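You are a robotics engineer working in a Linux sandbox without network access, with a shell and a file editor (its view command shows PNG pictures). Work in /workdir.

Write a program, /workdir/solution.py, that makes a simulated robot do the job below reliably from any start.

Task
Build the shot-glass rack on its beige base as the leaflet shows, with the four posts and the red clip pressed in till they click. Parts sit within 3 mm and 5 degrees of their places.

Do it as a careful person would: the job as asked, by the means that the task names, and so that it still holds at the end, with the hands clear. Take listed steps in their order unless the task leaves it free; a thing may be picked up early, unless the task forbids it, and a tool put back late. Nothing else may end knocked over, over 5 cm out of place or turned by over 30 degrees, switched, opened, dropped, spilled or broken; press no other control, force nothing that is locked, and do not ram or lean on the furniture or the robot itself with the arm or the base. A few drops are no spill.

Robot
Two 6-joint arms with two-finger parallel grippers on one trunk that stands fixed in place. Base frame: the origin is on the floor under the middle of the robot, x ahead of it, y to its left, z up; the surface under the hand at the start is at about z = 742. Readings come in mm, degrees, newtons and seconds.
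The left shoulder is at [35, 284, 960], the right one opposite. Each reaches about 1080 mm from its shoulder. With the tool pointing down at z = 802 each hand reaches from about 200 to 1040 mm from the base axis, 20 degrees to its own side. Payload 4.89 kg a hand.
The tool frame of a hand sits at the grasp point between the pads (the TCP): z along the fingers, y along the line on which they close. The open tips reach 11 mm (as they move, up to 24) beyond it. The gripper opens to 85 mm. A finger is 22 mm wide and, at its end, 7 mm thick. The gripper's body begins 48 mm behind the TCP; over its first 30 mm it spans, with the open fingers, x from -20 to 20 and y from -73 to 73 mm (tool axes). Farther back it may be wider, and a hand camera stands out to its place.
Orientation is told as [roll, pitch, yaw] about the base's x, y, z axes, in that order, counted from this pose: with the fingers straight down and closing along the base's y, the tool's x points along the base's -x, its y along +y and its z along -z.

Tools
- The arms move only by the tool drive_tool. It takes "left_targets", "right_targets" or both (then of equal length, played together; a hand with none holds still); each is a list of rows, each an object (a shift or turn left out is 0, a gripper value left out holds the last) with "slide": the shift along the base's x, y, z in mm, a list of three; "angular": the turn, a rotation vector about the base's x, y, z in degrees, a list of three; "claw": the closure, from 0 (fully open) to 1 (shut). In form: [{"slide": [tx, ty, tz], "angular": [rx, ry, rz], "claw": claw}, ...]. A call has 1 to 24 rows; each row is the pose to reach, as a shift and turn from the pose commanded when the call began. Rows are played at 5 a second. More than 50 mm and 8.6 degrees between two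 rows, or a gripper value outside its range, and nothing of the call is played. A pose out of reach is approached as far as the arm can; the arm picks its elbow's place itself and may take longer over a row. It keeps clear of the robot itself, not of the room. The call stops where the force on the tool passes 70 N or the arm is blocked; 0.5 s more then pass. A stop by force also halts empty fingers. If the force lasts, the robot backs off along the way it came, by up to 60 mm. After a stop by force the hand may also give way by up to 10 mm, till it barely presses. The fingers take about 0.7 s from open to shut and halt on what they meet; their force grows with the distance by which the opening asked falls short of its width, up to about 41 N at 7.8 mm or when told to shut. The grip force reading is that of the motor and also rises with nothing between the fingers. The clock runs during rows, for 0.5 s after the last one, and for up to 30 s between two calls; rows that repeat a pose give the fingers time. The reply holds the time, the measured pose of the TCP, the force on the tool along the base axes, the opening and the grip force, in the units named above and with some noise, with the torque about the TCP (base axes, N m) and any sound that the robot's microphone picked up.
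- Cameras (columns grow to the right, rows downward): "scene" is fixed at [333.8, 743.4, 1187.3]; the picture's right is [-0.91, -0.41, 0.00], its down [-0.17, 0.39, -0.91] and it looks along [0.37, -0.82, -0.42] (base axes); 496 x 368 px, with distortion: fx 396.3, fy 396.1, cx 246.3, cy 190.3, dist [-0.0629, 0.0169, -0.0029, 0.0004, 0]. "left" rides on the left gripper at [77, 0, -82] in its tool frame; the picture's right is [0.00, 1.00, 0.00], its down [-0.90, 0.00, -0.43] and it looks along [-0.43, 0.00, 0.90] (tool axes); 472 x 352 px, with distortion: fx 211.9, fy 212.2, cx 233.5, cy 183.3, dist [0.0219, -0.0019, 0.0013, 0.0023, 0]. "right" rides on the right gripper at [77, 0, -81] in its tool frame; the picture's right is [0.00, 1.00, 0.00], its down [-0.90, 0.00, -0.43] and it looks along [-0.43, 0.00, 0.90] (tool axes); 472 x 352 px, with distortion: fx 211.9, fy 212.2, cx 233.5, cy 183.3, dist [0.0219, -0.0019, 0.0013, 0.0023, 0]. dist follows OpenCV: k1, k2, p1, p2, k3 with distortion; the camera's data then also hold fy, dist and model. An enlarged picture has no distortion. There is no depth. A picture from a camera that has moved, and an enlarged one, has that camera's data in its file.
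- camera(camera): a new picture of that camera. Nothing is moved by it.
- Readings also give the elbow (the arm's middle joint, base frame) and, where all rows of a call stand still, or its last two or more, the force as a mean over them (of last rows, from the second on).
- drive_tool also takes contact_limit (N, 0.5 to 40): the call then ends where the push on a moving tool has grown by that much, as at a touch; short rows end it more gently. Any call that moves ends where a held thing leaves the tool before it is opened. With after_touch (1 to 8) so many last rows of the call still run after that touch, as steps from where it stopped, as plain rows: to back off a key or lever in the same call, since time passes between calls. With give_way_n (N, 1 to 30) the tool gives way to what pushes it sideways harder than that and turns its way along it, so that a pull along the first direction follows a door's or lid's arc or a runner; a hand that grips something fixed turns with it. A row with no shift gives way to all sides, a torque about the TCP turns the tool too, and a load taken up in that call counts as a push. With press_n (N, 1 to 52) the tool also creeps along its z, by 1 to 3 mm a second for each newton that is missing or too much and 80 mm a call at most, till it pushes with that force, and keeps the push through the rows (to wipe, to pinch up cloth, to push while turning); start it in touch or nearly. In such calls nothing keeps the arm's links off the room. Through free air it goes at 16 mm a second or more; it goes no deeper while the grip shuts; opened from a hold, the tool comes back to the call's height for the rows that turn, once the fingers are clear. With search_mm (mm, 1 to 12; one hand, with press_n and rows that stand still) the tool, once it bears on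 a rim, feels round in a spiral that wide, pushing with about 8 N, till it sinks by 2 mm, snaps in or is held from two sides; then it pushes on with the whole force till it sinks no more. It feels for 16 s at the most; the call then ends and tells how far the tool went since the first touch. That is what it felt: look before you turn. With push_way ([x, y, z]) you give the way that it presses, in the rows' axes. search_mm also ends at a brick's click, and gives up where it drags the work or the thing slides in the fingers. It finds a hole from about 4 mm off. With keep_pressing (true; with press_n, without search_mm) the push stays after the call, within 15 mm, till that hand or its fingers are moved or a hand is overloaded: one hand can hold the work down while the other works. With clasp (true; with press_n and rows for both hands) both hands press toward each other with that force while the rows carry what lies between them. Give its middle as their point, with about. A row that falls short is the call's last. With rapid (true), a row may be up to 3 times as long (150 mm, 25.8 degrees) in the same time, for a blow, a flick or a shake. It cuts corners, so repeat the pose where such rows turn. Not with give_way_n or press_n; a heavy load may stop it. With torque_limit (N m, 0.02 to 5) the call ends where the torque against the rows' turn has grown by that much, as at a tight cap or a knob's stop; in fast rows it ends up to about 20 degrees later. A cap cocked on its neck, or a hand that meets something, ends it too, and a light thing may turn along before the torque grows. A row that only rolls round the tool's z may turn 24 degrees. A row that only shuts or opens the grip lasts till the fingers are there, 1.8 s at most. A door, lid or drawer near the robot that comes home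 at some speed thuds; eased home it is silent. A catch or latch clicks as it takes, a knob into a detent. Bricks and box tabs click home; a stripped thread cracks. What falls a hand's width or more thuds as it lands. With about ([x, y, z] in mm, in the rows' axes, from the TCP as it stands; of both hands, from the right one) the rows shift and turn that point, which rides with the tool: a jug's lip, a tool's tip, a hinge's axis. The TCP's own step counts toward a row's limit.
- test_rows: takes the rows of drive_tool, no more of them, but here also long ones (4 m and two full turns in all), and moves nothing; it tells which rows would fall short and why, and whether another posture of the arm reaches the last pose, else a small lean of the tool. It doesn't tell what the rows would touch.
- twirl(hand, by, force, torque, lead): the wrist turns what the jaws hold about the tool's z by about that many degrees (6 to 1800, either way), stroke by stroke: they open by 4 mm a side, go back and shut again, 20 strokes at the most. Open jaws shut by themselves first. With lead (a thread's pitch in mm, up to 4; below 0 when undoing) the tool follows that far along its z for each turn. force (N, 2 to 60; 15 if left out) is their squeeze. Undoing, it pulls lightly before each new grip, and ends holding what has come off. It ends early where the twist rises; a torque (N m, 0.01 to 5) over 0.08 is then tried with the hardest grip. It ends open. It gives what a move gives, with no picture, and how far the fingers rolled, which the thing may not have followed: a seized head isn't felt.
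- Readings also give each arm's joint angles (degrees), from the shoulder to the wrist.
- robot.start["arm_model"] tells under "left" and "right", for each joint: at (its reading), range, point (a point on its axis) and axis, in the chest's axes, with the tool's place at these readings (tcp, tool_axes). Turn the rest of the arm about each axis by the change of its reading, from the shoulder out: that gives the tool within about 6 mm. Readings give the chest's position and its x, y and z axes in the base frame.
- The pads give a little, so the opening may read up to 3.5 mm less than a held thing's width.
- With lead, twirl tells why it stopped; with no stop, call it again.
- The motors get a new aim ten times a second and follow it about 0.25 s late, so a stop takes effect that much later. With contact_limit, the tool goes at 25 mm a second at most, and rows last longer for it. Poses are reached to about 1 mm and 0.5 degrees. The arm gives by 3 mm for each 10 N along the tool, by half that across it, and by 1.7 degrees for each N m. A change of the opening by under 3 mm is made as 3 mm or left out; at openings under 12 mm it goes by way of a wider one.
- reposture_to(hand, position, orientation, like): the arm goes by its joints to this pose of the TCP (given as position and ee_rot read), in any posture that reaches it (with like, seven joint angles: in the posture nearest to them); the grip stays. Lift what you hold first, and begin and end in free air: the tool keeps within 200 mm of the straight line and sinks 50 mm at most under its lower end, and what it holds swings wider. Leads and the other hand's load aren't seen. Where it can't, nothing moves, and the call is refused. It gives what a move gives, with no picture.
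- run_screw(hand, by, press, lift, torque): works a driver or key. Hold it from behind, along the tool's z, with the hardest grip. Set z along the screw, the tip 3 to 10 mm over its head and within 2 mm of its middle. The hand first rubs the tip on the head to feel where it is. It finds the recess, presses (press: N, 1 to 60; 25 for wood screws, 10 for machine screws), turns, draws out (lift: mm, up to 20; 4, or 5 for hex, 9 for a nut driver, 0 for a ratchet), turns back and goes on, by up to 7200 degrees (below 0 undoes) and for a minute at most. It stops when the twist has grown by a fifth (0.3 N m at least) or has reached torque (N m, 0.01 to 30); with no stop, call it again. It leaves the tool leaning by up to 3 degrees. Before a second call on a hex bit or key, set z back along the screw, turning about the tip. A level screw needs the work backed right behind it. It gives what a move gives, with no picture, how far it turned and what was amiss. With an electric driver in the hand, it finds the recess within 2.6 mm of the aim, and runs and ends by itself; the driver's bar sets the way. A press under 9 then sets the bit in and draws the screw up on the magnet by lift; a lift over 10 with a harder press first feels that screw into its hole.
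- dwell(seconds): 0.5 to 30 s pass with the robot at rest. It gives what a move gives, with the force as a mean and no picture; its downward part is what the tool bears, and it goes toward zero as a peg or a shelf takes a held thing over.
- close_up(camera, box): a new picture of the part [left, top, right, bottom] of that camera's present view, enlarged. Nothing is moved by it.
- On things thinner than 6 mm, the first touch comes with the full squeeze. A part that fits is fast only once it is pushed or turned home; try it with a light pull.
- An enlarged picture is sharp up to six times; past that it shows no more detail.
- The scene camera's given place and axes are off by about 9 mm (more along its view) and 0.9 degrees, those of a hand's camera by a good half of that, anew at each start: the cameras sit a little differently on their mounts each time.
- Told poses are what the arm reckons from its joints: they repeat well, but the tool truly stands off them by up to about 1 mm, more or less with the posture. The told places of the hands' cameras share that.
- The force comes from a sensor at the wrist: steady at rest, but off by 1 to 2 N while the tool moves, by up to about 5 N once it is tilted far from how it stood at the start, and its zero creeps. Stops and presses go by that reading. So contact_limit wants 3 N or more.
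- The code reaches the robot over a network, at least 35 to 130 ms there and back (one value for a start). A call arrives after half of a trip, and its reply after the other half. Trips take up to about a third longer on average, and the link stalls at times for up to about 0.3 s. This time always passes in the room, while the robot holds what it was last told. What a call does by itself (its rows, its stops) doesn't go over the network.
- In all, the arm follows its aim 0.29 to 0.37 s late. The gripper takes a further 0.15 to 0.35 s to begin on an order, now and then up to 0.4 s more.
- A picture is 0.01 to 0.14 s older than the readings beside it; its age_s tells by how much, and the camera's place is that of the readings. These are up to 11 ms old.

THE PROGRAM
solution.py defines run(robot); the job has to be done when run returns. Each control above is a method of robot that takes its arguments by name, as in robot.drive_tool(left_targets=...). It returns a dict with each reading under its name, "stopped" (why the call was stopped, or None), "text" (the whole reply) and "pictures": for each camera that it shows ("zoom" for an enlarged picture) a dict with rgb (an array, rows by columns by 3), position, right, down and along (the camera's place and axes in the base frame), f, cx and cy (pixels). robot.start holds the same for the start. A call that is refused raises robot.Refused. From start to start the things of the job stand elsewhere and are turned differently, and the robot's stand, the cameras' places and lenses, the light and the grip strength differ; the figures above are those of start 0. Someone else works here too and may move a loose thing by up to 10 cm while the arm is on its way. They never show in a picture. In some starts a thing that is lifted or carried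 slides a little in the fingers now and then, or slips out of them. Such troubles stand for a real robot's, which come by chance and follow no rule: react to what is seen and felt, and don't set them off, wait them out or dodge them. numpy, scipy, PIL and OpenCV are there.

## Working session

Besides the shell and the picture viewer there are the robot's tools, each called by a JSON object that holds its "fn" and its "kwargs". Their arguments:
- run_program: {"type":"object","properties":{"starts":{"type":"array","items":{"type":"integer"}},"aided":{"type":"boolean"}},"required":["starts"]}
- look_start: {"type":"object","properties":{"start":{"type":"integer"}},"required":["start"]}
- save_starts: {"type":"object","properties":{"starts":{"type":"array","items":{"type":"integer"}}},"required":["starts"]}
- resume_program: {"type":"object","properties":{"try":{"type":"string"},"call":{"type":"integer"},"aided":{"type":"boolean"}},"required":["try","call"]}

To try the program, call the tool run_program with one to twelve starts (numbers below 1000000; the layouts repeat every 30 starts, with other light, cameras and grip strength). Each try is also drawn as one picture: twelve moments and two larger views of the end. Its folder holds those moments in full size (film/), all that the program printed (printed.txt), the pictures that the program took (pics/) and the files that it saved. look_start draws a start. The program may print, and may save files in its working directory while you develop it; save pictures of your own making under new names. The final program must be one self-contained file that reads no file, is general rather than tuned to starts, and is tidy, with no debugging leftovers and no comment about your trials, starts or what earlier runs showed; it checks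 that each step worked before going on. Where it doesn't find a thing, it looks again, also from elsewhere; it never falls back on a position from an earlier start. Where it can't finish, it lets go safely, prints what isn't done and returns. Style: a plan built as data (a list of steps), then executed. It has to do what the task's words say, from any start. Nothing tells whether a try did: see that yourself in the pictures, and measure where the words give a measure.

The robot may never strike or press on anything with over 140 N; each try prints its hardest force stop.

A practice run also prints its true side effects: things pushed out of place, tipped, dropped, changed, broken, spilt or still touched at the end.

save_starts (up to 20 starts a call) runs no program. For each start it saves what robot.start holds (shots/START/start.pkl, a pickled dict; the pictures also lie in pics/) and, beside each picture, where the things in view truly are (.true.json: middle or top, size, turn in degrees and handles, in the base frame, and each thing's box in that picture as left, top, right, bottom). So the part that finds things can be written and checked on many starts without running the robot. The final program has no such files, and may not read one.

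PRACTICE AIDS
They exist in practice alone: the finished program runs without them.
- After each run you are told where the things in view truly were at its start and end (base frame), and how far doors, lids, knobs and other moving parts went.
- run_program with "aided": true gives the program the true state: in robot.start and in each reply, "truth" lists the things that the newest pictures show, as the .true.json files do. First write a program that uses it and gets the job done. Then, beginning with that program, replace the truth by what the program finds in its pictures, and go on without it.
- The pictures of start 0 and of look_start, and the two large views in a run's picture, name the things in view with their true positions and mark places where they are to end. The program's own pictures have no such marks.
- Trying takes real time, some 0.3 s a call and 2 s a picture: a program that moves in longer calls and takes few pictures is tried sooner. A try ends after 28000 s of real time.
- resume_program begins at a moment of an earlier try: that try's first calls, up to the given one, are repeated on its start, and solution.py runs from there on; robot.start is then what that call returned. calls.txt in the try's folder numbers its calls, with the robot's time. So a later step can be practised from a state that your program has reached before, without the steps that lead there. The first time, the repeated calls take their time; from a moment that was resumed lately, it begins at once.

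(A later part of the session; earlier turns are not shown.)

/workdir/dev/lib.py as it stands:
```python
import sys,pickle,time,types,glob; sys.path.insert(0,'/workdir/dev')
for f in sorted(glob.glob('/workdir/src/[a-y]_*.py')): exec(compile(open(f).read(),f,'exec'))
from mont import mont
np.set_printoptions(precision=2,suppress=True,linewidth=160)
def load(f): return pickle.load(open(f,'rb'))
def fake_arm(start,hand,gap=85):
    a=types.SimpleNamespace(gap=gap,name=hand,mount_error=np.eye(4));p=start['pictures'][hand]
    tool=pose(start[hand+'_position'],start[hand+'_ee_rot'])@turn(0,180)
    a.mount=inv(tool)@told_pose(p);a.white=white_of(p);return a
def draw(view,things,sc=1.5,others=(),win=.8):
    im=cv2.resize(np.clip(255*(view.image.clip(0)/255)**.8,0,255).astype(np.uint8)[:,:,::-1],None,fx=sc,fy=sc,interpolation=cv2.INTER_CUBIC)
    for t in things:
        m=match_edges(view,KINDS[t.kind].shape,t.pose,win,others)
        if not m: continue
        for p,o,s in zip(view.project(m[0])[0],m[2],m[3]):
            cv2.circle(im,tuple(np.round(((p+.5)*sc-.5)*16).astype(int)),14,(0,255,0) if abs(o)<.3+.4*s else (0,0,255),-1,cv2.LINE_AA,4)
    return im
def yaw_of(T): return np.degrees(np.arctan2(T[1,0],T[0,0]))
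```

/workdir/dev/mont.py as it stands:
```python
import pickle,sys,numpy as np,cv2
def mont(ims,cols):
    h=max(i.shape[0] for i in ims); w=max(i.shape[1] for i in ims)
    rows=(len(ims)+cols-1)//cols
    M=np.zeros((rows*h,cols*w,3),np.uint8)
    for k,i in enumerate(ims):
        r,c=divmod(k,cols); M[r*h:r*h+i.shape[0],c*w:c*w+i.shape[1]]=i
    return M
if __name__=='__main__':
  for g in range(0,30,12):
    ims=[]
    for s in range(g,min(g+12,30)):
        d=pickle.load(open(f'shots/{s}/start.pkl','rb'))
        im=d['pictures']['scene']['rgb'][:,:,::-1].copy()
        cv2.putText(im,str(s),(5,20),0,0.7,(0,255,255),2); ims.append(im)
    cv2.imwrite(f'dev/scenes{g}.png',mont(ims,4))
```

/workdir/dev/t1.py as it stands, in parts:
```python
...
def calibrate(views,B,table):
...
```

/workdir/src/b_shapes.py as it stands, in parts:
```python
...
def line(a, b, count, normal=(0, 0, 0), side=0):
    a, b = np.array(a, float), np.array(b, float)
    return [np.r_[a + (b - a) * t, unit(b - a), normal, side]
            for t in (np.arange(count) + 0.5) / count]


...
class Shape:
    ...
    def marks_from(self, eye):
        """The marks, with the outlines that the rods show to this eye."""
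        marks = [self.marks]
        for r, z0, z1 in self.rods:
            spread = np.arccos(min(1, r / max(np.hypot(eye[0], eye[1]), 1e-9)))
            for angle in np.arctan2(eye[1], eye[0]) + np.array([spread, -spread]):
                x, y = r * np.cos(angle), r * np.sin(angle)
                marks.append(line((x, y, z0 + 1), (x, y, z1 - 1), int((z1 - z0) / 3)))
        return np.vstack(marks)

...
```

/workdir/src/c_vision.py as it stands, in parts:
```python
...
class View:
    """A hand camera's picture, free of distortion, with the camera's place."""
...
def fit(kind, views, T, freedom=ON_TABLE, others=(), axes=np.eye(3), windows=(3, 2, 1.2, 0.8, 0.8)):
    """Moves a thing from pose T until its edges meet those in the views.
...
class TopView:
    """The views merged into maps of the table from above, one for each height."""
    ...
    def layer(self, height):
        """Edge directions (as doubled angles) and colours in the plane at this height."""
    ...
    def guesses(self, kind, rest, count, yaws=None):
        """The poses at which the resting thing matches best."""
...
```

```bash
cd /workdir; python3 - <<'E'
s=open('src/b_shapes.py').read()
s=s.replace("marks.append(line((x, y, z0 + 1), (x, y, z1 - 1), int((z1 - z0) / 3)))","marks += line((x, y, z0 + 1), (x, y, z1 - 1), int((z1 - z0) / 3))")
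open('src/b_shapes.py','w').write(s)
E
python3 dev/t1.py 1 3 2 | grep -v '  q '
```

```text
1 [(array([548., -20.]), np.float64(-90.00000000000001)), (array([568., -20.]), np.float64(-90.00000000000001))] [([548.0, -14.0, 762.0], -90.0)] 1.389697551727295
  cal [ -1.4    3.73  -0.25   0.04   0.42   0.47 550.75 -14.83 740.23 -90.45] rms 0.1460636313501223
  cal [  4.05   4.95   1.61   0.17   0.13   0.33 552.22 -13.79 741.14 -90.42] rms 0.15032676285681926
base 2.6 [(0.66, 0, 548, -14), (0.24, 0, 548, -31), (0.14, 0, 548, 4), (0.12, 0, 567, -15)]
long divider 0.8 [(0.53, 0, 617, -225), (0.47, 0, 576, -389), (0.41, 0, 599, -290), (0.31, 0, 560, -280), (0.26, 0, 560, -386), (0.05, 0, 585, -391)]
short divider 0.5 [(0.64, 0, 583, -356), (0.58, 0, 590, -323), (0.5, 0, 609, -258), (0.32, 0, 602, -326), (0.32, 0, 597, -255), (0.29, 0, 625, -262), (0.26, 0, 599, -360)]
long rail 0.9 [(0.67, 0, 625, 176), (0.62, 0, 612, 271), (0.12, 0, 634, 270), (0.11, 0, 651, 175), (0.11, 0, 590, 271)]
short rail 0.6 [(0.69, 0, 510, 323), (0.5, 0, 597, 225), (0.36, 0, 612, 225), (0.35, 0, 583, 224), (0.09, 0, 527, 322)]
clip 1.4 [(0.53, 1, 779, -330), (0.4, 2, 782, -330), (0.39, 0, 789, -330), (0.33, 2, 792, -328)]
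post holder 0.3 [(0.52, 0, 711, 31), (0.37, 0, 522, 330), (0.29, 0, 705, 69), (0.29, 0, 713, 18)]
post 1.1 [(0.61, 0, 723, -43), (0.54, 1, 750, -149), (0.34, 1, 521, 340), (0.34, 0, 490, -98), (0.33, 0, 744, 505), (0.26, 0, 616, 426), (0.25, 0, 470, -113)]
leaflet 0.7 [(0.49, 0, 899, -28), (0.42, 0, 899, -26), (0.25, 0, 899, 8), (0.12, 0, 900, -44)]
3 [(array([568.,   0.]), np.float64(-84.00000000000003)), (array([564.,  20.]), np.float64(-84.00000000000003))] [([565.0, 3.0, 762.0], -85.0)] 1.2444195747375488
  cal [  0.4    2.2   -2.7   -0.47   0.11   0.05 568.41   2.62 741.27 -85.08] rms 0.18619346852475105
  cal [  1.99   1.12  -4.09   0.25   0.09   0.07 569.09   2.15 740.98 -85.04] rms 0.1335137250392313
base 2.2 [(0.0, 0, 565, 2), (0.0, 0, 563, 20), (0.0, 0, 567, -16), (0.0, 0, 551, 0)]
long divider 0.6 [(0.0, 0, 596, -376), (0.0, 0, 540, -294), (0.0, 0, 504, -236), (0.0, 0, 566, -398), (0.0, 0, 636, -350), (0.0, 0, 608, -370)]
short divider 0.4 [(0.0, 0, 618, -404), (0.0, 0, 522, -264), (0.0, 0, 582, -346), (0.0, 0, 560, -320), (0.0, 0, 606, -412), (0.0, 0, 628, -396), (0.0, 0, 570, -354)]
long rail 0.7 [(0.0, 0, 578, 266), (0.0, 0, 564, 172), (0.0, 0, 558, 266), (0.0, 0, 582, 172), (0.0, 0, 602, 268)]
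short rail 0.4 [(0.0, 0, 576, 328), (0.0, 0, 604, 222), (0.0, 0, 560, 330), (0.0, 0, 622, 220), (0.0, 0, 574, 340)]
clip 1.1 [(0.0, 0, 736, -134), (0.0, 0, 536, 450), (0.0, 0, 504, 448), (0.0, 0, 492, 450)]
post holder 0.2 [(0.0, 0, 748, 28), (0.0, 0, 746, 16), (0.0, 0, 746, 2), (0.0, 0, 746, 40)]
post 0.7 [(0.0, 0, 750, 52), (0.0, 0, 740, 428), (0.0, 0, 744, 2), (0.0, 0, 742, 504), (0.0, 0, 616, 426), (0.0, 0, 668, 504), (0.0, 0, 834, 526)]
leaflet 0.5 [(0.0, 0, 894, -32), (0.0, 0, 894, -18), (0.0, 0, 890, -66), (0.0, 0, 894, 4)]
2 [(array([552., 110.]), np.float64(-8.000000000000025)), (array([570., 108.]), np.float64(-8.000000000000025))] [([554.0, 102.0, 762.0], -8.0)] 1.0287773609161377
  cal [ -3.13   3.22   3.1    0.18  -0.34  -0.33 553.71 105.87 740.57  -8.35] rms 0.1721034921805877
  cal [  0.71  -1.31   2.58   0.51  -0.17   0.   552.94 104.93 741.2   -8.19] rms 0.1347027149246234
base 2.0 [(0.86, 0, 553, 102), (0.42, 0, 574, 99), (0.41, 0, 550, 86), (0.18, 0, 537, 105)]
long divider 0.7 [(0.93, 0, 584, -229), (0.71, 0, 580, -59), (0.64, 0, 581, -127), (0.31, 0, 566, -127), (0.19, 0, 620, -126), (0.18, 0, 623, -228)]
short divider 0.5 [(0.86, 0, 582, -161), (0.77, 0, 585, -263), (0.74, 0, 583, -195), (0.67, 0, 580, -93), (0.4, 0, 573, -263), (0.38, 0, 606, -262), (0.17, 0, 571, -195)]
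long rail 0.7 [(0.7, 0, 587, 420), (0.6, 0, 543, 320), (0.16, 0, 609, 421), (0.15, 0, 558, 320), (0.07, 0, 561, 420)]
short rail 0.5 [(0.66, 0, 604, 374), (0.52, 0, 681, 470), (0.36, 0, 590, 374), (0.32, 0, 620, 374), (0.3, 0, 667, 470)]
clip 1.3 [(0.54, 2, 792, -159), (0.34, 2, 785, -150), (0.32, 1, 780, -164), (0.31, 2, 781, -163)]
post holder 0.3 [(0.65, 0, 742, 176), (0.39, 0, 742, 189), (0.27, 0, 693, 476), (0.27, 0, 742, 161)]
post 1.1 [(0.45, 1, 637, 258), (0.34, 0, 600, 561), (0.3, 1, 675, 375), (0.29, 0, 480, 149), (0.27, 0, 452, 110), (0.25, 0, 570, 459), (0.23, 1, 617, 471)]
leaflet 0.7 [(0.5, 0, 903, 134), (0.26, 0, 903, 99), (0.25, 0, 904, 123), (0.19, 0, 903, 167)]
```

View /workdir/dev/v.png

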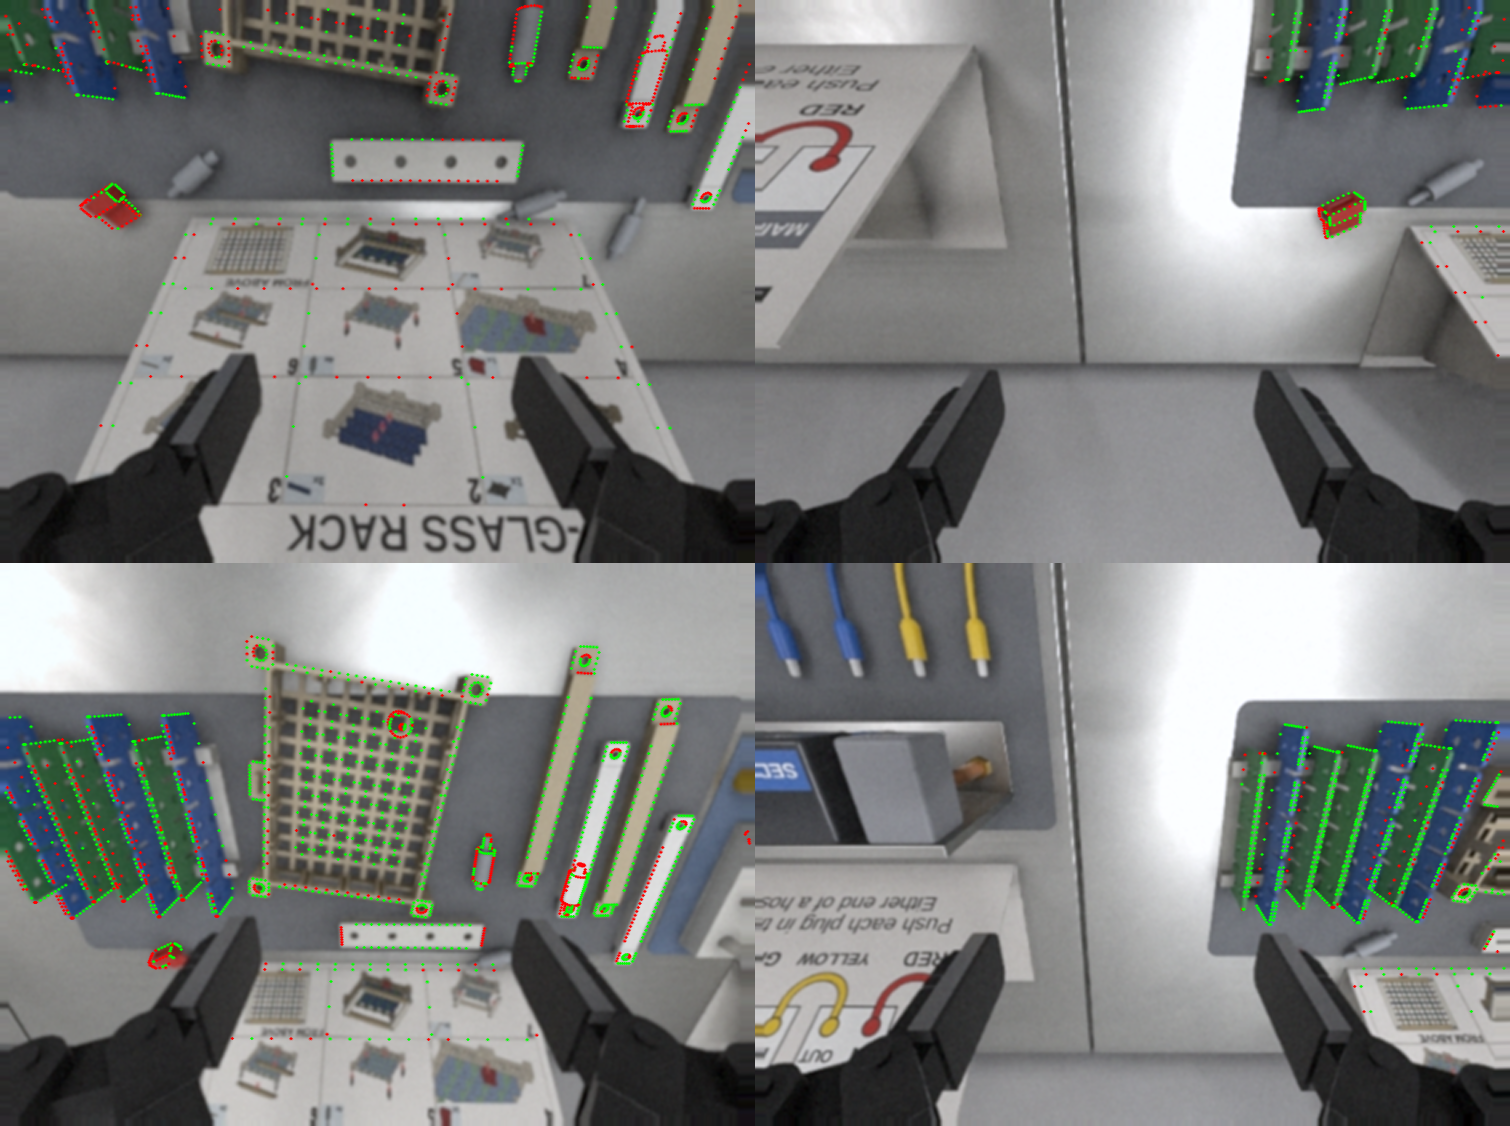

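```bash
cd /workdir; cat > dev/t2.py <<'E'
from lib import *; from t1 import calibrate
ims=[]
for s in sys.argv[1:]:
    d=load(glob.glob(f'runs/*_start{s}/survey.pkl')[0]);arms={h:fake_arm(d['start'],h) for h in('left','right')}
    V=[(tag,h,View(p,arms[h])) for tag,h,p,_ in d['out']];sv=[v for t,h,v in V if t=='survey']
    top=TopView(sv,741,(400,-250),(850,300));g=top.guesses('base',0,2)
    for h in arms: B=calibrate([v for t,hh,v in V if t=='cal' and hh==h],g[0],741)
    print([(v.eye,round(v.grain,1)) for v in sv]);print(fit('base',sv[6:7],B))
    top=TopView(sv,B[2,3],(600,-400),(900,500));L=top.layer(8)[120:-120,120:-120].transpose(1,0,2)[::-1,::-1]
    e=np.dstack([np.clip(128+127*L[...,0],0,255)]*3);ims+=[cv2.resize(x.astype(np.uint8),None,fx=2,fy=2) for x in(L[...,:1:-1].clip(0,255),e)]
cv2.imwrite('dev/v.png',mont(ims,2))
E
python3 dev/t2.py 2 3 | grep -v '  q '
```

```text
  cal [ -3.13   3.22   3.1    0.18  -0.34  -0.33 553.71 105.87 740.57  -8.35] rms 0.1721034921805877
  cal [  0.71  -1.31   2.58   0.51  -0.17   0.   552.94 104.93 741.2   -8.19] rms 0.1347027149246234
[(array([ 457.25,  387.17, 1119.18]), 1.3), (array([ 452.53, -129.49, 1117.91]), 1.4), (array([ 717.15,  387.27, 1119.08]), 1.2), (array([ 711.43, -129.39, 1118.51]), 1.2), (array([ 717.35,  127.27, 1120.18]), 1.1), (array([ 711.63, -389.29, 1118.81]), 1.2), (array([ 456.95,  127.97, 1118.48]), 1.4), (array([ 452.73, -389.19, 1118.41]), 1.3)]
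Thing(kind='base', pose=array([[  0.99,   0.15,  -0.  , 553.39],
       [ -0.15,   0.99,   0.  , 105.54],
       [  0.  ,   0.  ,   1.  , 741.2 ],
       [  0.  ,   0.  ,   0.  ,   1.  ]]), quality=np.float64(0.8796680497925311))
  cal [  0.4    2.2   -2.7   -0.47   0.11   0.05 568.41   2.62 741.27 -85.08] rms 0.18619346852475105
  cal [  1.99   1.12  -4.09   0.25   0.09   0.07 569.09   2.15 740.98 -85.04] rms 0.1335137250392313
[(array([ 453.52,  389.9 , 1123.89]), 0.8), (array([ 453.05, -128.71, 1125.48]), 1.2), (array([ 713.72,  390.5 , 1124.29]), 0.8), (array([ 712.85, -129.11, 1124.58]), 1.0), (array([ 714.02,  130.5 , 1123.99]), 0.8), (array([ 713.25, -387.91, 1126.08]), 1.0), (array([ 453.32,  130.4 , 1124.49]), 0.9), (array([ 453.45, -388.01, 1125.68]), 1.1)]
Thing(kind='base', pose=array([[  0.09,   1.  ,   0.  , 569.09],
       [ -1.  ,   0.09,  -0.  ,   2.15],
       [ -0.  ,   0.  ,   1.  , 740.98],
       [  0.  ,   0.  ,   0.  ,   1.  ]]), quality=0)
```

View /workdir/dev/v.png

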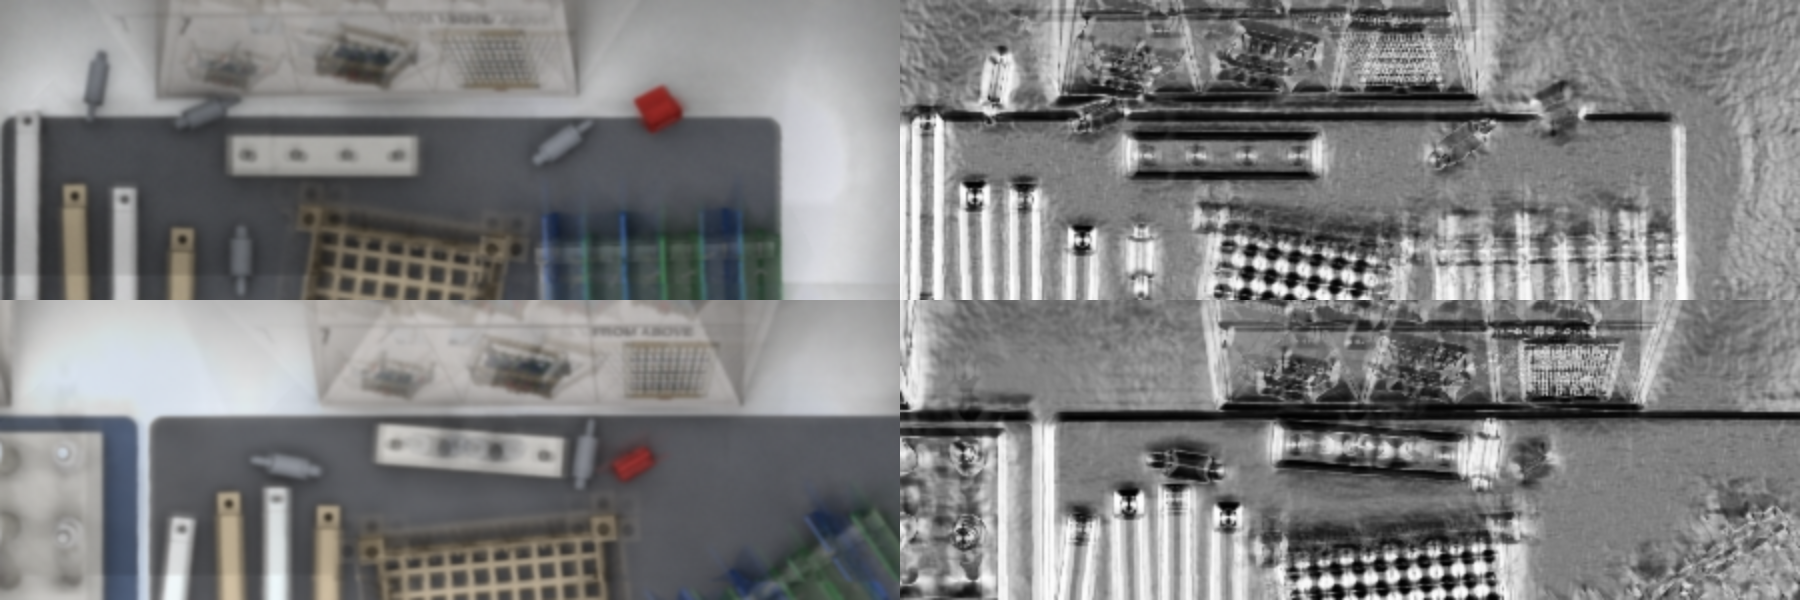

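```bash
cd /workdir && ls -la . src dev runs
```

```text
.:
total 64
drwxr-xr-x  8 agent agent  4096 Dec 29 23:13 .
drwxr-xr-x 22 root  root   4096 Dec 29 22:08 ..
drwxr-xr-x  2 agent agent  4096 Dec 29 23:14 dev
drwxr-xr-x  2 agent agent  4096 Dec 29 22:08 pics
drwxr-xr-x  9 agent agent  4096 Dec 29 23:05 runs
drwxr-xr-x 32 agent agent  4096 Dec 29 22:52 shots
-rw-r--r--  1 agent agent 26887 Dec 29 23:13 solution.py
drwxr-xr-x  2 agent agent  4096 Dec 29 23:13 src
drwxr-xr-x  3 agent agent  4096 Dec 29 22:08 start0

dev:
total 13700
drwxr-xr-x 2 agent agent    4096 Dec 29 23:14 .
drwxr-xr-x 8 agent agent    4096 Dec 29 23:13 ..
-rw-r--r-- 1 agent agent    2841 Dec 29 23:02 base.py
-rwxr-xr-x 1 agent agent     107 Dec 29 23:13 build.sh
-rw-r--r-- 1 agent agent     440 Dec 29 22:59 cal0.pkl
-rw-r--r-- 1 agent agent    3525 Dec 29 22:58 geo.py
-rw-r--r-- 1 agent agent    1129 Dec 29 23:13 lib.py
-rw-r--r-- 1 agent agent     484 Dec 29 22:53 m.py
-rw-r--r-- 1 agent agent    1706 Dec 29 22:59 m3.py
-rw-r--r-- 1 agent agent     683 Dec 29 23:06 m4.py
-rw-r--r-- 1 agent agent    2147 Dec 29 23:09 m5.py
-rw-r--r-- 1 agent agent    1478 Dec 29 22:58 measure1.py
-rw-r--r-- 1 agent agent    1807 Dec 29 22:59 measure2.py
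-rw-r--r-- 1 agent agent     650 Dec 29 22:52 mont.py
-rw-r--r-- 1 agent agent    1790 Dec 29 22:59 rect.py
-rw-r--r-- 1 agent agent 3572841 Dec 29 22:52 scenes0.png
-rw-r--r-- 1 agent agent 3522902 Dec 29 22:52 scenes12.png
-rw-r--r-- 1 agent agent 1747690 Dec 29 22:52 scenes24.png
-rw-r--r-- 1 agent agent    2117 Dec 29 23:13 t1.py
-rw-r--r-- 1 agent agent     805 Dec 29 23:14 t2.py
-rw-r--r-- 1 agent agent 1452087 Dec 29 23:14 v.png
-rw-r--r-- 1 agent agent  605832 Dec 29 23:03 v2.png
-rw-r--r-- 1 agent agent 3039788 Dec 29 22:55 v3.png
-rw-r--r-- 1 agent agent     264 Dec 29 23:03 vs.py

runs:
total 36
drwxr-xr-x 9 agent agent 4096 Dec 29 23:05 .
drwxr-xr-x 8 agent agent 4096 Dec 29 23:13 ..
drwxr-xr-x 3 agent agent 4096 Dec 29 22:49 002_start1
drwxr-xr-x 4 agent agent 4096 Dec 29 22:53 004_start0
drwxr-xr-x 4 agent agent 4096 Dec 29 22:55 005_start0
drwxr-xr-x 4 agent agent 4096 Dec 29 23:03 006_start1
drwxr-xr-x 4 agent agent 4096 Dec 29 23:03 006_start2
drwxr-xr-x 4 agent agent 4096 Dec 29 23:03 006_start3
drwxr-xr-x 4 agent agent 4096 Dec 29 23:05 007_start0

src:
total 40
drwxr-xr-x 2 agent agent  4096 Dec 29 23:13 .
drwxr-xr-x 8 agent agent  4096 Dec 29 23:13 ..
-rw-r--r-- 1 agent agent  1674 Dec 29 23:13 a_geometry.py
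-rw-r--r-- 1 agent agent 11104 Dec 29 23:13 b_shapes.py
-rw-r--r-- 1 agent agent 14104 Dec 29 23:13 c_vision.py
```

```bash
cd /workdir && cat src/a_geometry.py src/b_shapes.py
```

```text
"""Builds the shot-glass rack in the leaflet's order: dividers, clip, posts, rails.

Parts are found by fitting their known edges to the hand cameras' pictures. The cameras are
first calibrated on the rack's base. A part that lies on its side is passed to the other hand
to get it upright. Poses are 4 x 4 matrices; units are mm, degrees and newtons.
"""
import functools
import itertools
from collections import namedtuple

import cv2
import numpy as np
from numpy.linalg import inv, norm
from scipy.optimize import least_squares
from scipy.spatial.transform import Rotation


class Trouble(Exception):
    """A step did not work out."""


# ---------------------------------------------------------------- rigid motions

def pose(xyz=(0, 0, 0), rpy=(0, 0, 0)):
    T = np.eye(4)
    T[:3, :3] = Rotation.from_euler("xyz", rpy, degrees=True).as_matrix()
    T[:3, 3] = xyz
    return T


def turn(roll=0, pitch=0, yaw=0):
    return pose(rpy=(roll, pitch, yaw))


def from_vector(v):
    """The pose for a shift and a rotation vector."""
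    T = np.eye(4)
    T[:3, :3] = Rotation.from_rotvec(v[3:], degrees=True).as_matrix()
    T[:3, 3] = v[:3]
    return T


def difference(T, T0):
    """The shift and rotation vector that lead from T0 to T."""
    rotation = Rotation.from_matrix(T[:3, :3] @ T0[:3, :3].T)
    return np.r_[T[:3, 3] - T0[:3, 3], rotation.as_rotvec(degrees=True)]


def apply(T, points):
    return np.asarray(points, float) @ T[:3, :3].T + T[:3, 3]


def raised(T, height):
    return pose((0, 0, height)) @ T


def unit(v):
    return v / np.maximum(norm(v, axis=-1, keepdims=True), 1e-9)


def wrap(degrees):
    return (degrees + 180) % 360 - 180


# ---------------------------------------------------------------- shapes

# A mark is a sample of an edge: point, tangent, normal of its face (0: any) and the side on
# which that face lies (1: left of the tangent, -1: right of it, 0: not used).

def line(a, b, count, normal=(0, 0, 0), side=0):
    a, b = np.array(a, float), np.array(b, float)
    return [np.r_[a + (b - a) * t, unit(b - a), normal, side]
            for t in (np.arange(count) + 0.5) / count]


def rectangle(centre, size, counts, side=1):
    """The rim of a level face (side 1) or of a hole in one (side -1)."""
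    marks = []
    for k, (out_x, out_y) in enumerate([(0, -1), (1, 0), (0, 1), (-1, 0)]):
        middle = np.add(centre, (out_x * size[0] / 2, out_y * size[1] / 2, 0))
        half = 0.42 * size[k % 2] * np.array([-out_y, out_x, 0])
        marks += line(middle - half, middle + half, counts[k % 2], (0, 0, 1), side)
    return marks


def ring(centre, radius, count, normal=(0, 0, 1), side=-1):
    angles = np.arange(count) * 2 * np.pi / count
    return [np.r_[np.add(centre, (radius * c, radius * s, 0)), -s, c, 0, normal, side]
            for c, s in zip(np.cos(angles), np.sin(angles))]


def box(x, y, z):
    return np.sort([x, y, z], axis=1).T.astype(float)


def box_edges(corners, count):
    marks = []
    for axis, i, j in itertools.product(range(3), (0, 1), (0, 1)):
        ends = np.zeros((2, 3))
        ends[:, axis] = corners[:, axis] + (1.5, -1.5)
        ends[:, axis - 1], ends[:, axis - 2] = corners[i, axis - 1], corners[j, axis - 2]
        marks += line(ends[0], ends[1], count)
    return marks


class Shape:
    """A solid made of boxes and of rods (radius, z0, z1) about its z axis."""

    def __init__(self, boxes=(), rods=(), marks=(), spots=(), colour="grey", axis=0):
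        self.boxes = np.reshape(boxes, (-1, 2, 3))
        self.rods = rods
        self.marks = np.reshape(marks, (-1, 10))
        self.spots = np.reshape(spots, (-1, 3))
        self.colour = colour
        self.axis = axis
        round_bounds = [box((-r, r), (-r, r), (z0, z1)) for r, z0, z1 in rods]
        self.bounds = np.reshape([*self.boxes, *round_bounds], (-1, 2, 3))
        self.low, self.high = self.bounds.min((0, 1)), self.bounds.max((0, 1))
        self.middle = (self.low + self.high) / 2
        self.radius = norm(self.high - self.middle)

    def marks_from(self, eye):
        """The marks, with the outlines that the rods show to this eye."""
        marks = [self.marks]
        for r, z0, z1 in self.rods:
            spread = np.arccos(min(1, r / max(np.hypot(eye[0], eye[1]), 1e-9)))
            for angle in np.arctan2(eye[1], eye[0]) + np.array([spread, -spread]):
                x, y = r * np.cos(angle), r * np.sin(angle)
                marks += line((x, y, z0 + 1), (x, y, z1 - 1), int((z1 - z0) / 3))
        return np.vstack(marks)

    def hides(self, points, eye, grow=-0.15):
        """Which of the points the solid hides from the eye, all in its own frame."""
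        rays = eye - points
        rays[np.abs(rays) < 1e-6] = 1e-6
        a = (self.boxes[:, :1] - grow - points) / rays
        b = (self.boxes[:, 1:] + grow - points) / rays
        enter, leave = np.minimum(a, b).max(2), np.maximum(a, b).min(2)
        hidden = (np.maximum(enter, 0) < np.minimum(leave, 1)).any(0)
        for r, z0, z1 in self.rods:
            level = (rays[:, :2] ** 2).sum(1)
            nearest = -(points[:, :2] * rays[:, :2]).sum(1) / level
            square = nearest ** 2 - ((points[:, :2] ** 2).sum(1) - (r + grow) ** 2) / level
            half = np.sqrt(np.maximum(square, 0))
            a, b = (np.array([[z0 - grow], [z1 + grow]]) - points[:, 2]) / rays[:, 2]
            enter = np.maximum(nearest - half, np.minimum(a, b))
            leave = np.minimum(nearest + half, np.maximum(a, b))
            hidden |= np.maximum(enter, 0) < np.minimum(leave, 1)
        return hidden

    def distance(self, points):
        """From each point to the solid; below zero inside it."""
        def outside(excess):
            return norm(np.maximum(excess, 0), axis=-1) + np.minimum(excess.max(-1), 0)

        found = list(outside(np.maximum(self.boxes[:, :1] - points, points - self.boxes[:, 1:])))
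        for r, z0, z1 in self.rods:
            height = np.maximum(z0 - points[:, 2], points[:, 2] - z1)
            found.append(outside(np.c_[norm(points[:, :2], axis=1) - r, height]))
        return np.min(found, axis=0)

    def skin(self):
        """Points that cover the surface."""
        points = []
        for low, high in self.bounds:
            counts = np.clip(np.ceil((high - low) / 7), 1, 4 + (high - low) // 25).astype(int) + 1
            grid = np.array(list(itertools.product(*map(np.linspace, low, high, counts))))
            points.append(grid[((grid == low) | (grid == high)).any(1)])
        return np.vstack(points)


CORNERS = [(x, y) for x in (-117, 117) for y in (-95, 95)]


def base_shape():
    boxes = [box((-20, 20), (-112, -90), (0, 20)), box((-11, 11), (-104.5, -99.5), (20, 33)),
             box((-108, 108), (-86, 86), (0, 6))]
    marks = rectangle((0, -101, 20), (40, 22), (10, 5))
    del marks[15:25]
    spots = [(x, -108, 20) for x in (-14, 0, 14)]
    for x, y in CORNERS:
        boxes.append(box((x - 11, x + 11), (y - 11, y + 11), (0, 42)))
        marks += rectangle((x, y, 42), (22, 22), (4, 4)) + ring((x, y, 42), 5.65, 12)
        spots += [(x + dx, y + dy, 42) for dx in (-7, 7) for dy in (-7, 7)]
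    for s in (-1, 1):
        boxes += [box((108 * s, 112 * s), (-84, 84), (0, 42)),
                  box((-106, 106), (86 * s, 90 * s), (0, 42))]
        spots += [(110 * s, t, 42) for t in (-66, -22, 22, 66)]
        spots += [(t, 88 * s, 42) for t in (-88, -44, 0, 44, 88)]
    marks += rectangle((0, 0, 42), (224, 180), (24, 20))
    marks += rectangle((0, 0, 42), (216, 172), (14, 12), -1)
    for x, y in itertools.product(range(-77, 78, 22), range(-55, 56, 22)):
        marks += rectangle((x, y, 6), (16, 16), (1, 1), -1)
    return Shape(boxes, marks=marks, spots=spots, colour="beige")


def divider_shape(length, top_notches, colour):
    end = length / 2
    stops = [-end - 1.5, *top_notches, end + 1.5]
    marks = []
    for a, b in zip(stops, stops[1:]):
        marks += rectangle(((a + b) / 2, 0, 50), (b - a - 9, 4), (int((b - a) / 7), 0))
    for s in (-1, 1):
        marks += line((end * s, -1.2, 47), (end * s, 1.2, 47), 5, (0, 0, 1), s)
        face = (0, s, 0)
        marks += line((-end, 2 * s, 0), (end, 2 * s, 0), 11, face)
        marks += line((-end, 2 * s, 50), (end, 2 * s, 50), 11, face)
        for x in (-end, end):
            marks += line((x, 2 * s, 5), (x, 2 * s, 45), 8, face)
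    spots = [(x, 0, 49) for x in np.linspace(8 - end, end - 8, 13)]
    return Shape([box((-end, end), (-2, 2), (0, 47)), box((3 - end, end - 3), (-2, 2), (47, 50))],
                 marks=marks, spots=spots, colour=colour)


def rail_shape(length, lug_top, colour):
    hole = length / 2 - 11
    boxes = [box((11 - hole, hole - 11), (-11, 11), (0, 16))]
    side = 1 if colour == "beige" else 0
    marks = rectangle((0, 0, 16), (length - 44, 22), (24, 6 * side), side)
    for s in (-1, 1):
        boxes.append(box((s * hole - 11, s * hole + 11), (-11, 11), (lug_top - 8, lug_top)))
        marks += rectangle((s * hole, 0, lug_top), (22, 22), (4, 0), side)
        marks += line((s * length / 2, -9, lug_top), (s * length / 2, 9, lug_top), 6,
                      (0, 0, 1), s * side)
        marks += ring((s * hole, 0, lug_top), 4.55, 14, side=-side)
    spots = [(x, 0, 16) for x in np.linspace(20 - hole, hole - 20, 9)]
    return Shape(boxes, marks=marks, spots=spots, colour=colour)


def post_shape():
    marks = []
    for z, radius, count in [(0, 3.2, 10), (12, 10, 24), (52, 10, 24), (71, 2.2, 10)]:
        marks += ring((0, 0, z), radius, count, (0, 0, 0), 0)
    return Shape(rods=[(5.5, 2.5, 12), (10, 12, 52), (4, 52, 69), (2.2, 0, 2.5), (2.2, 69, 71)],
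                 marks=marks, spots=[(0, 0, z) for z in (20, 32, 44)], axis=2)


def clip_shape():
    block, fin = box((-18, 18), (-10, 10), (0, 15)), box((-17.7, 17.7), (-3, 3), (15, 37))
    spots = [(x, 0, z) for x in (-12, 0, 12) for z in (7, 20, 31)]
    return Shape([block, fin], marks=box_edges(block, 6) + box_edges(fin, 5), spots=spots,
                 colour="red")


def post_holder_shape():
    marks = rectangle((0, 0, 18.5), (186, 38), (16, 8), 0)
    return Shape([box((-93, 93), (-19, 19), (0, 18.5))], marks=marks,
                 spots=[(x, 0, 18.5) for x in (-50, 0, 50)])


def leaflet_shape():
    marks = []
    for y in (0, 8, 95, 182, 269, 297):
        marks += line((-200, y, 0), (200, y, 0), 16)
    for x in (-210, -201, -67, 67, 201, 210):
        marks += line((x, 8, 0), (x, 269, 0), 8)
    return Shape([box((-210, 210), (0, 297), (-60, 0))], marks=marks,
                 spots=[(x, 4, 0) for x in (-150, 0, 150)])


def fingertip(gap):
    """How far the fingertips reach beyond the TCP at this opening."""
    return -33 + np.sqrt(57 ** 2 - (gap / 2 - 5.4) ** 2)


@functools.cache
def gripper_shape(gap):
    tip, half = fingertip(gap), gap / 2
    boxes = [box((-20, 20), (-42, 42), (-90, -46)), box((-38, 38), (-38, 38), (-200, -88)),
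             box((-55, -33), (-25, 25), (-122, -75)), box((66, 100), (-22, 22), (-116, -84)),
             box((-60, 60), (-60, 60), (-300, -190))]
    for s in (-1, 1):
        boxes += [box((-11, 11), (s * half, s * (half + 7)), (tip - 6, tip)),
                  box((-11, 11), (s * half, s * (half + 11.5)), (tip - 38, tip - 6)),
                  box((-14, 14), (s * half, s * (half + 32)), (tip - 54, tip - 38)),
                  box((-19, 19), (s * 5, s * (half * 0.55 + 50)), (-48, tip - 54)),
                  box((-19, 19), (s * 5, s * (half * 0.25 + 63)), (-76 - half * 0.4, -48))]
    return Shape(boxes)


# The ways in which a thing can rest: its pose over the table, the turn after which it looks
# the same again, and the step in which turns are searched.
Rest = namedtuple("Rest", "pose period step")
Kind = namedtuple("Kind", "shape rests count")
LEVEL = Rest(pose(), 180, 2)
IN_HOLDER = Rest(pose((0, 0, 5)), 180, 2)
KINDS = {
    "base": Kind(base_shape(), [Rest(pose(), 360, 2)], 1),
    "long divider": Kind(divider_shape(215, (-66, -22, 22, 66), "blue"), [IN_HOLDER], 3),
    "short divider": Kind(divider_shape(171, (), "green"), [IN_HOLDER], 4),
    "long rail": Kind(rail_shape(256, 8, "beige"), [LEVEL], 2),
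    "short rail": Kind(rail_shape(212, 16, "grey"), [LEVEL], 2),
    "clip": Kind(clip_shape(), [Rest(pose(), 180, 10),
                                Rest(pose((0, 18, 10), (90, 0, 0)), 360, 10),
                                Rest(pose((0, 17, 14.1), (107.7, 0, 0)), 360, 10)], 1),
    "post holder": Kind(post_holder_shape(), [LEVEL], 1),
    "post": Kind(post_shape(), [Rest(pose((0, 0, 6.5)), 1, 1),
                                Rest(pose((0, 35.5, 10), (90, 0, 0)), 360, 6)], 4),
    "leaflet": Kind(leaflet_shape(), [Rest(pose((0, 0, 4), (60, 0, 0)), 360, 2)], 1),
}
```

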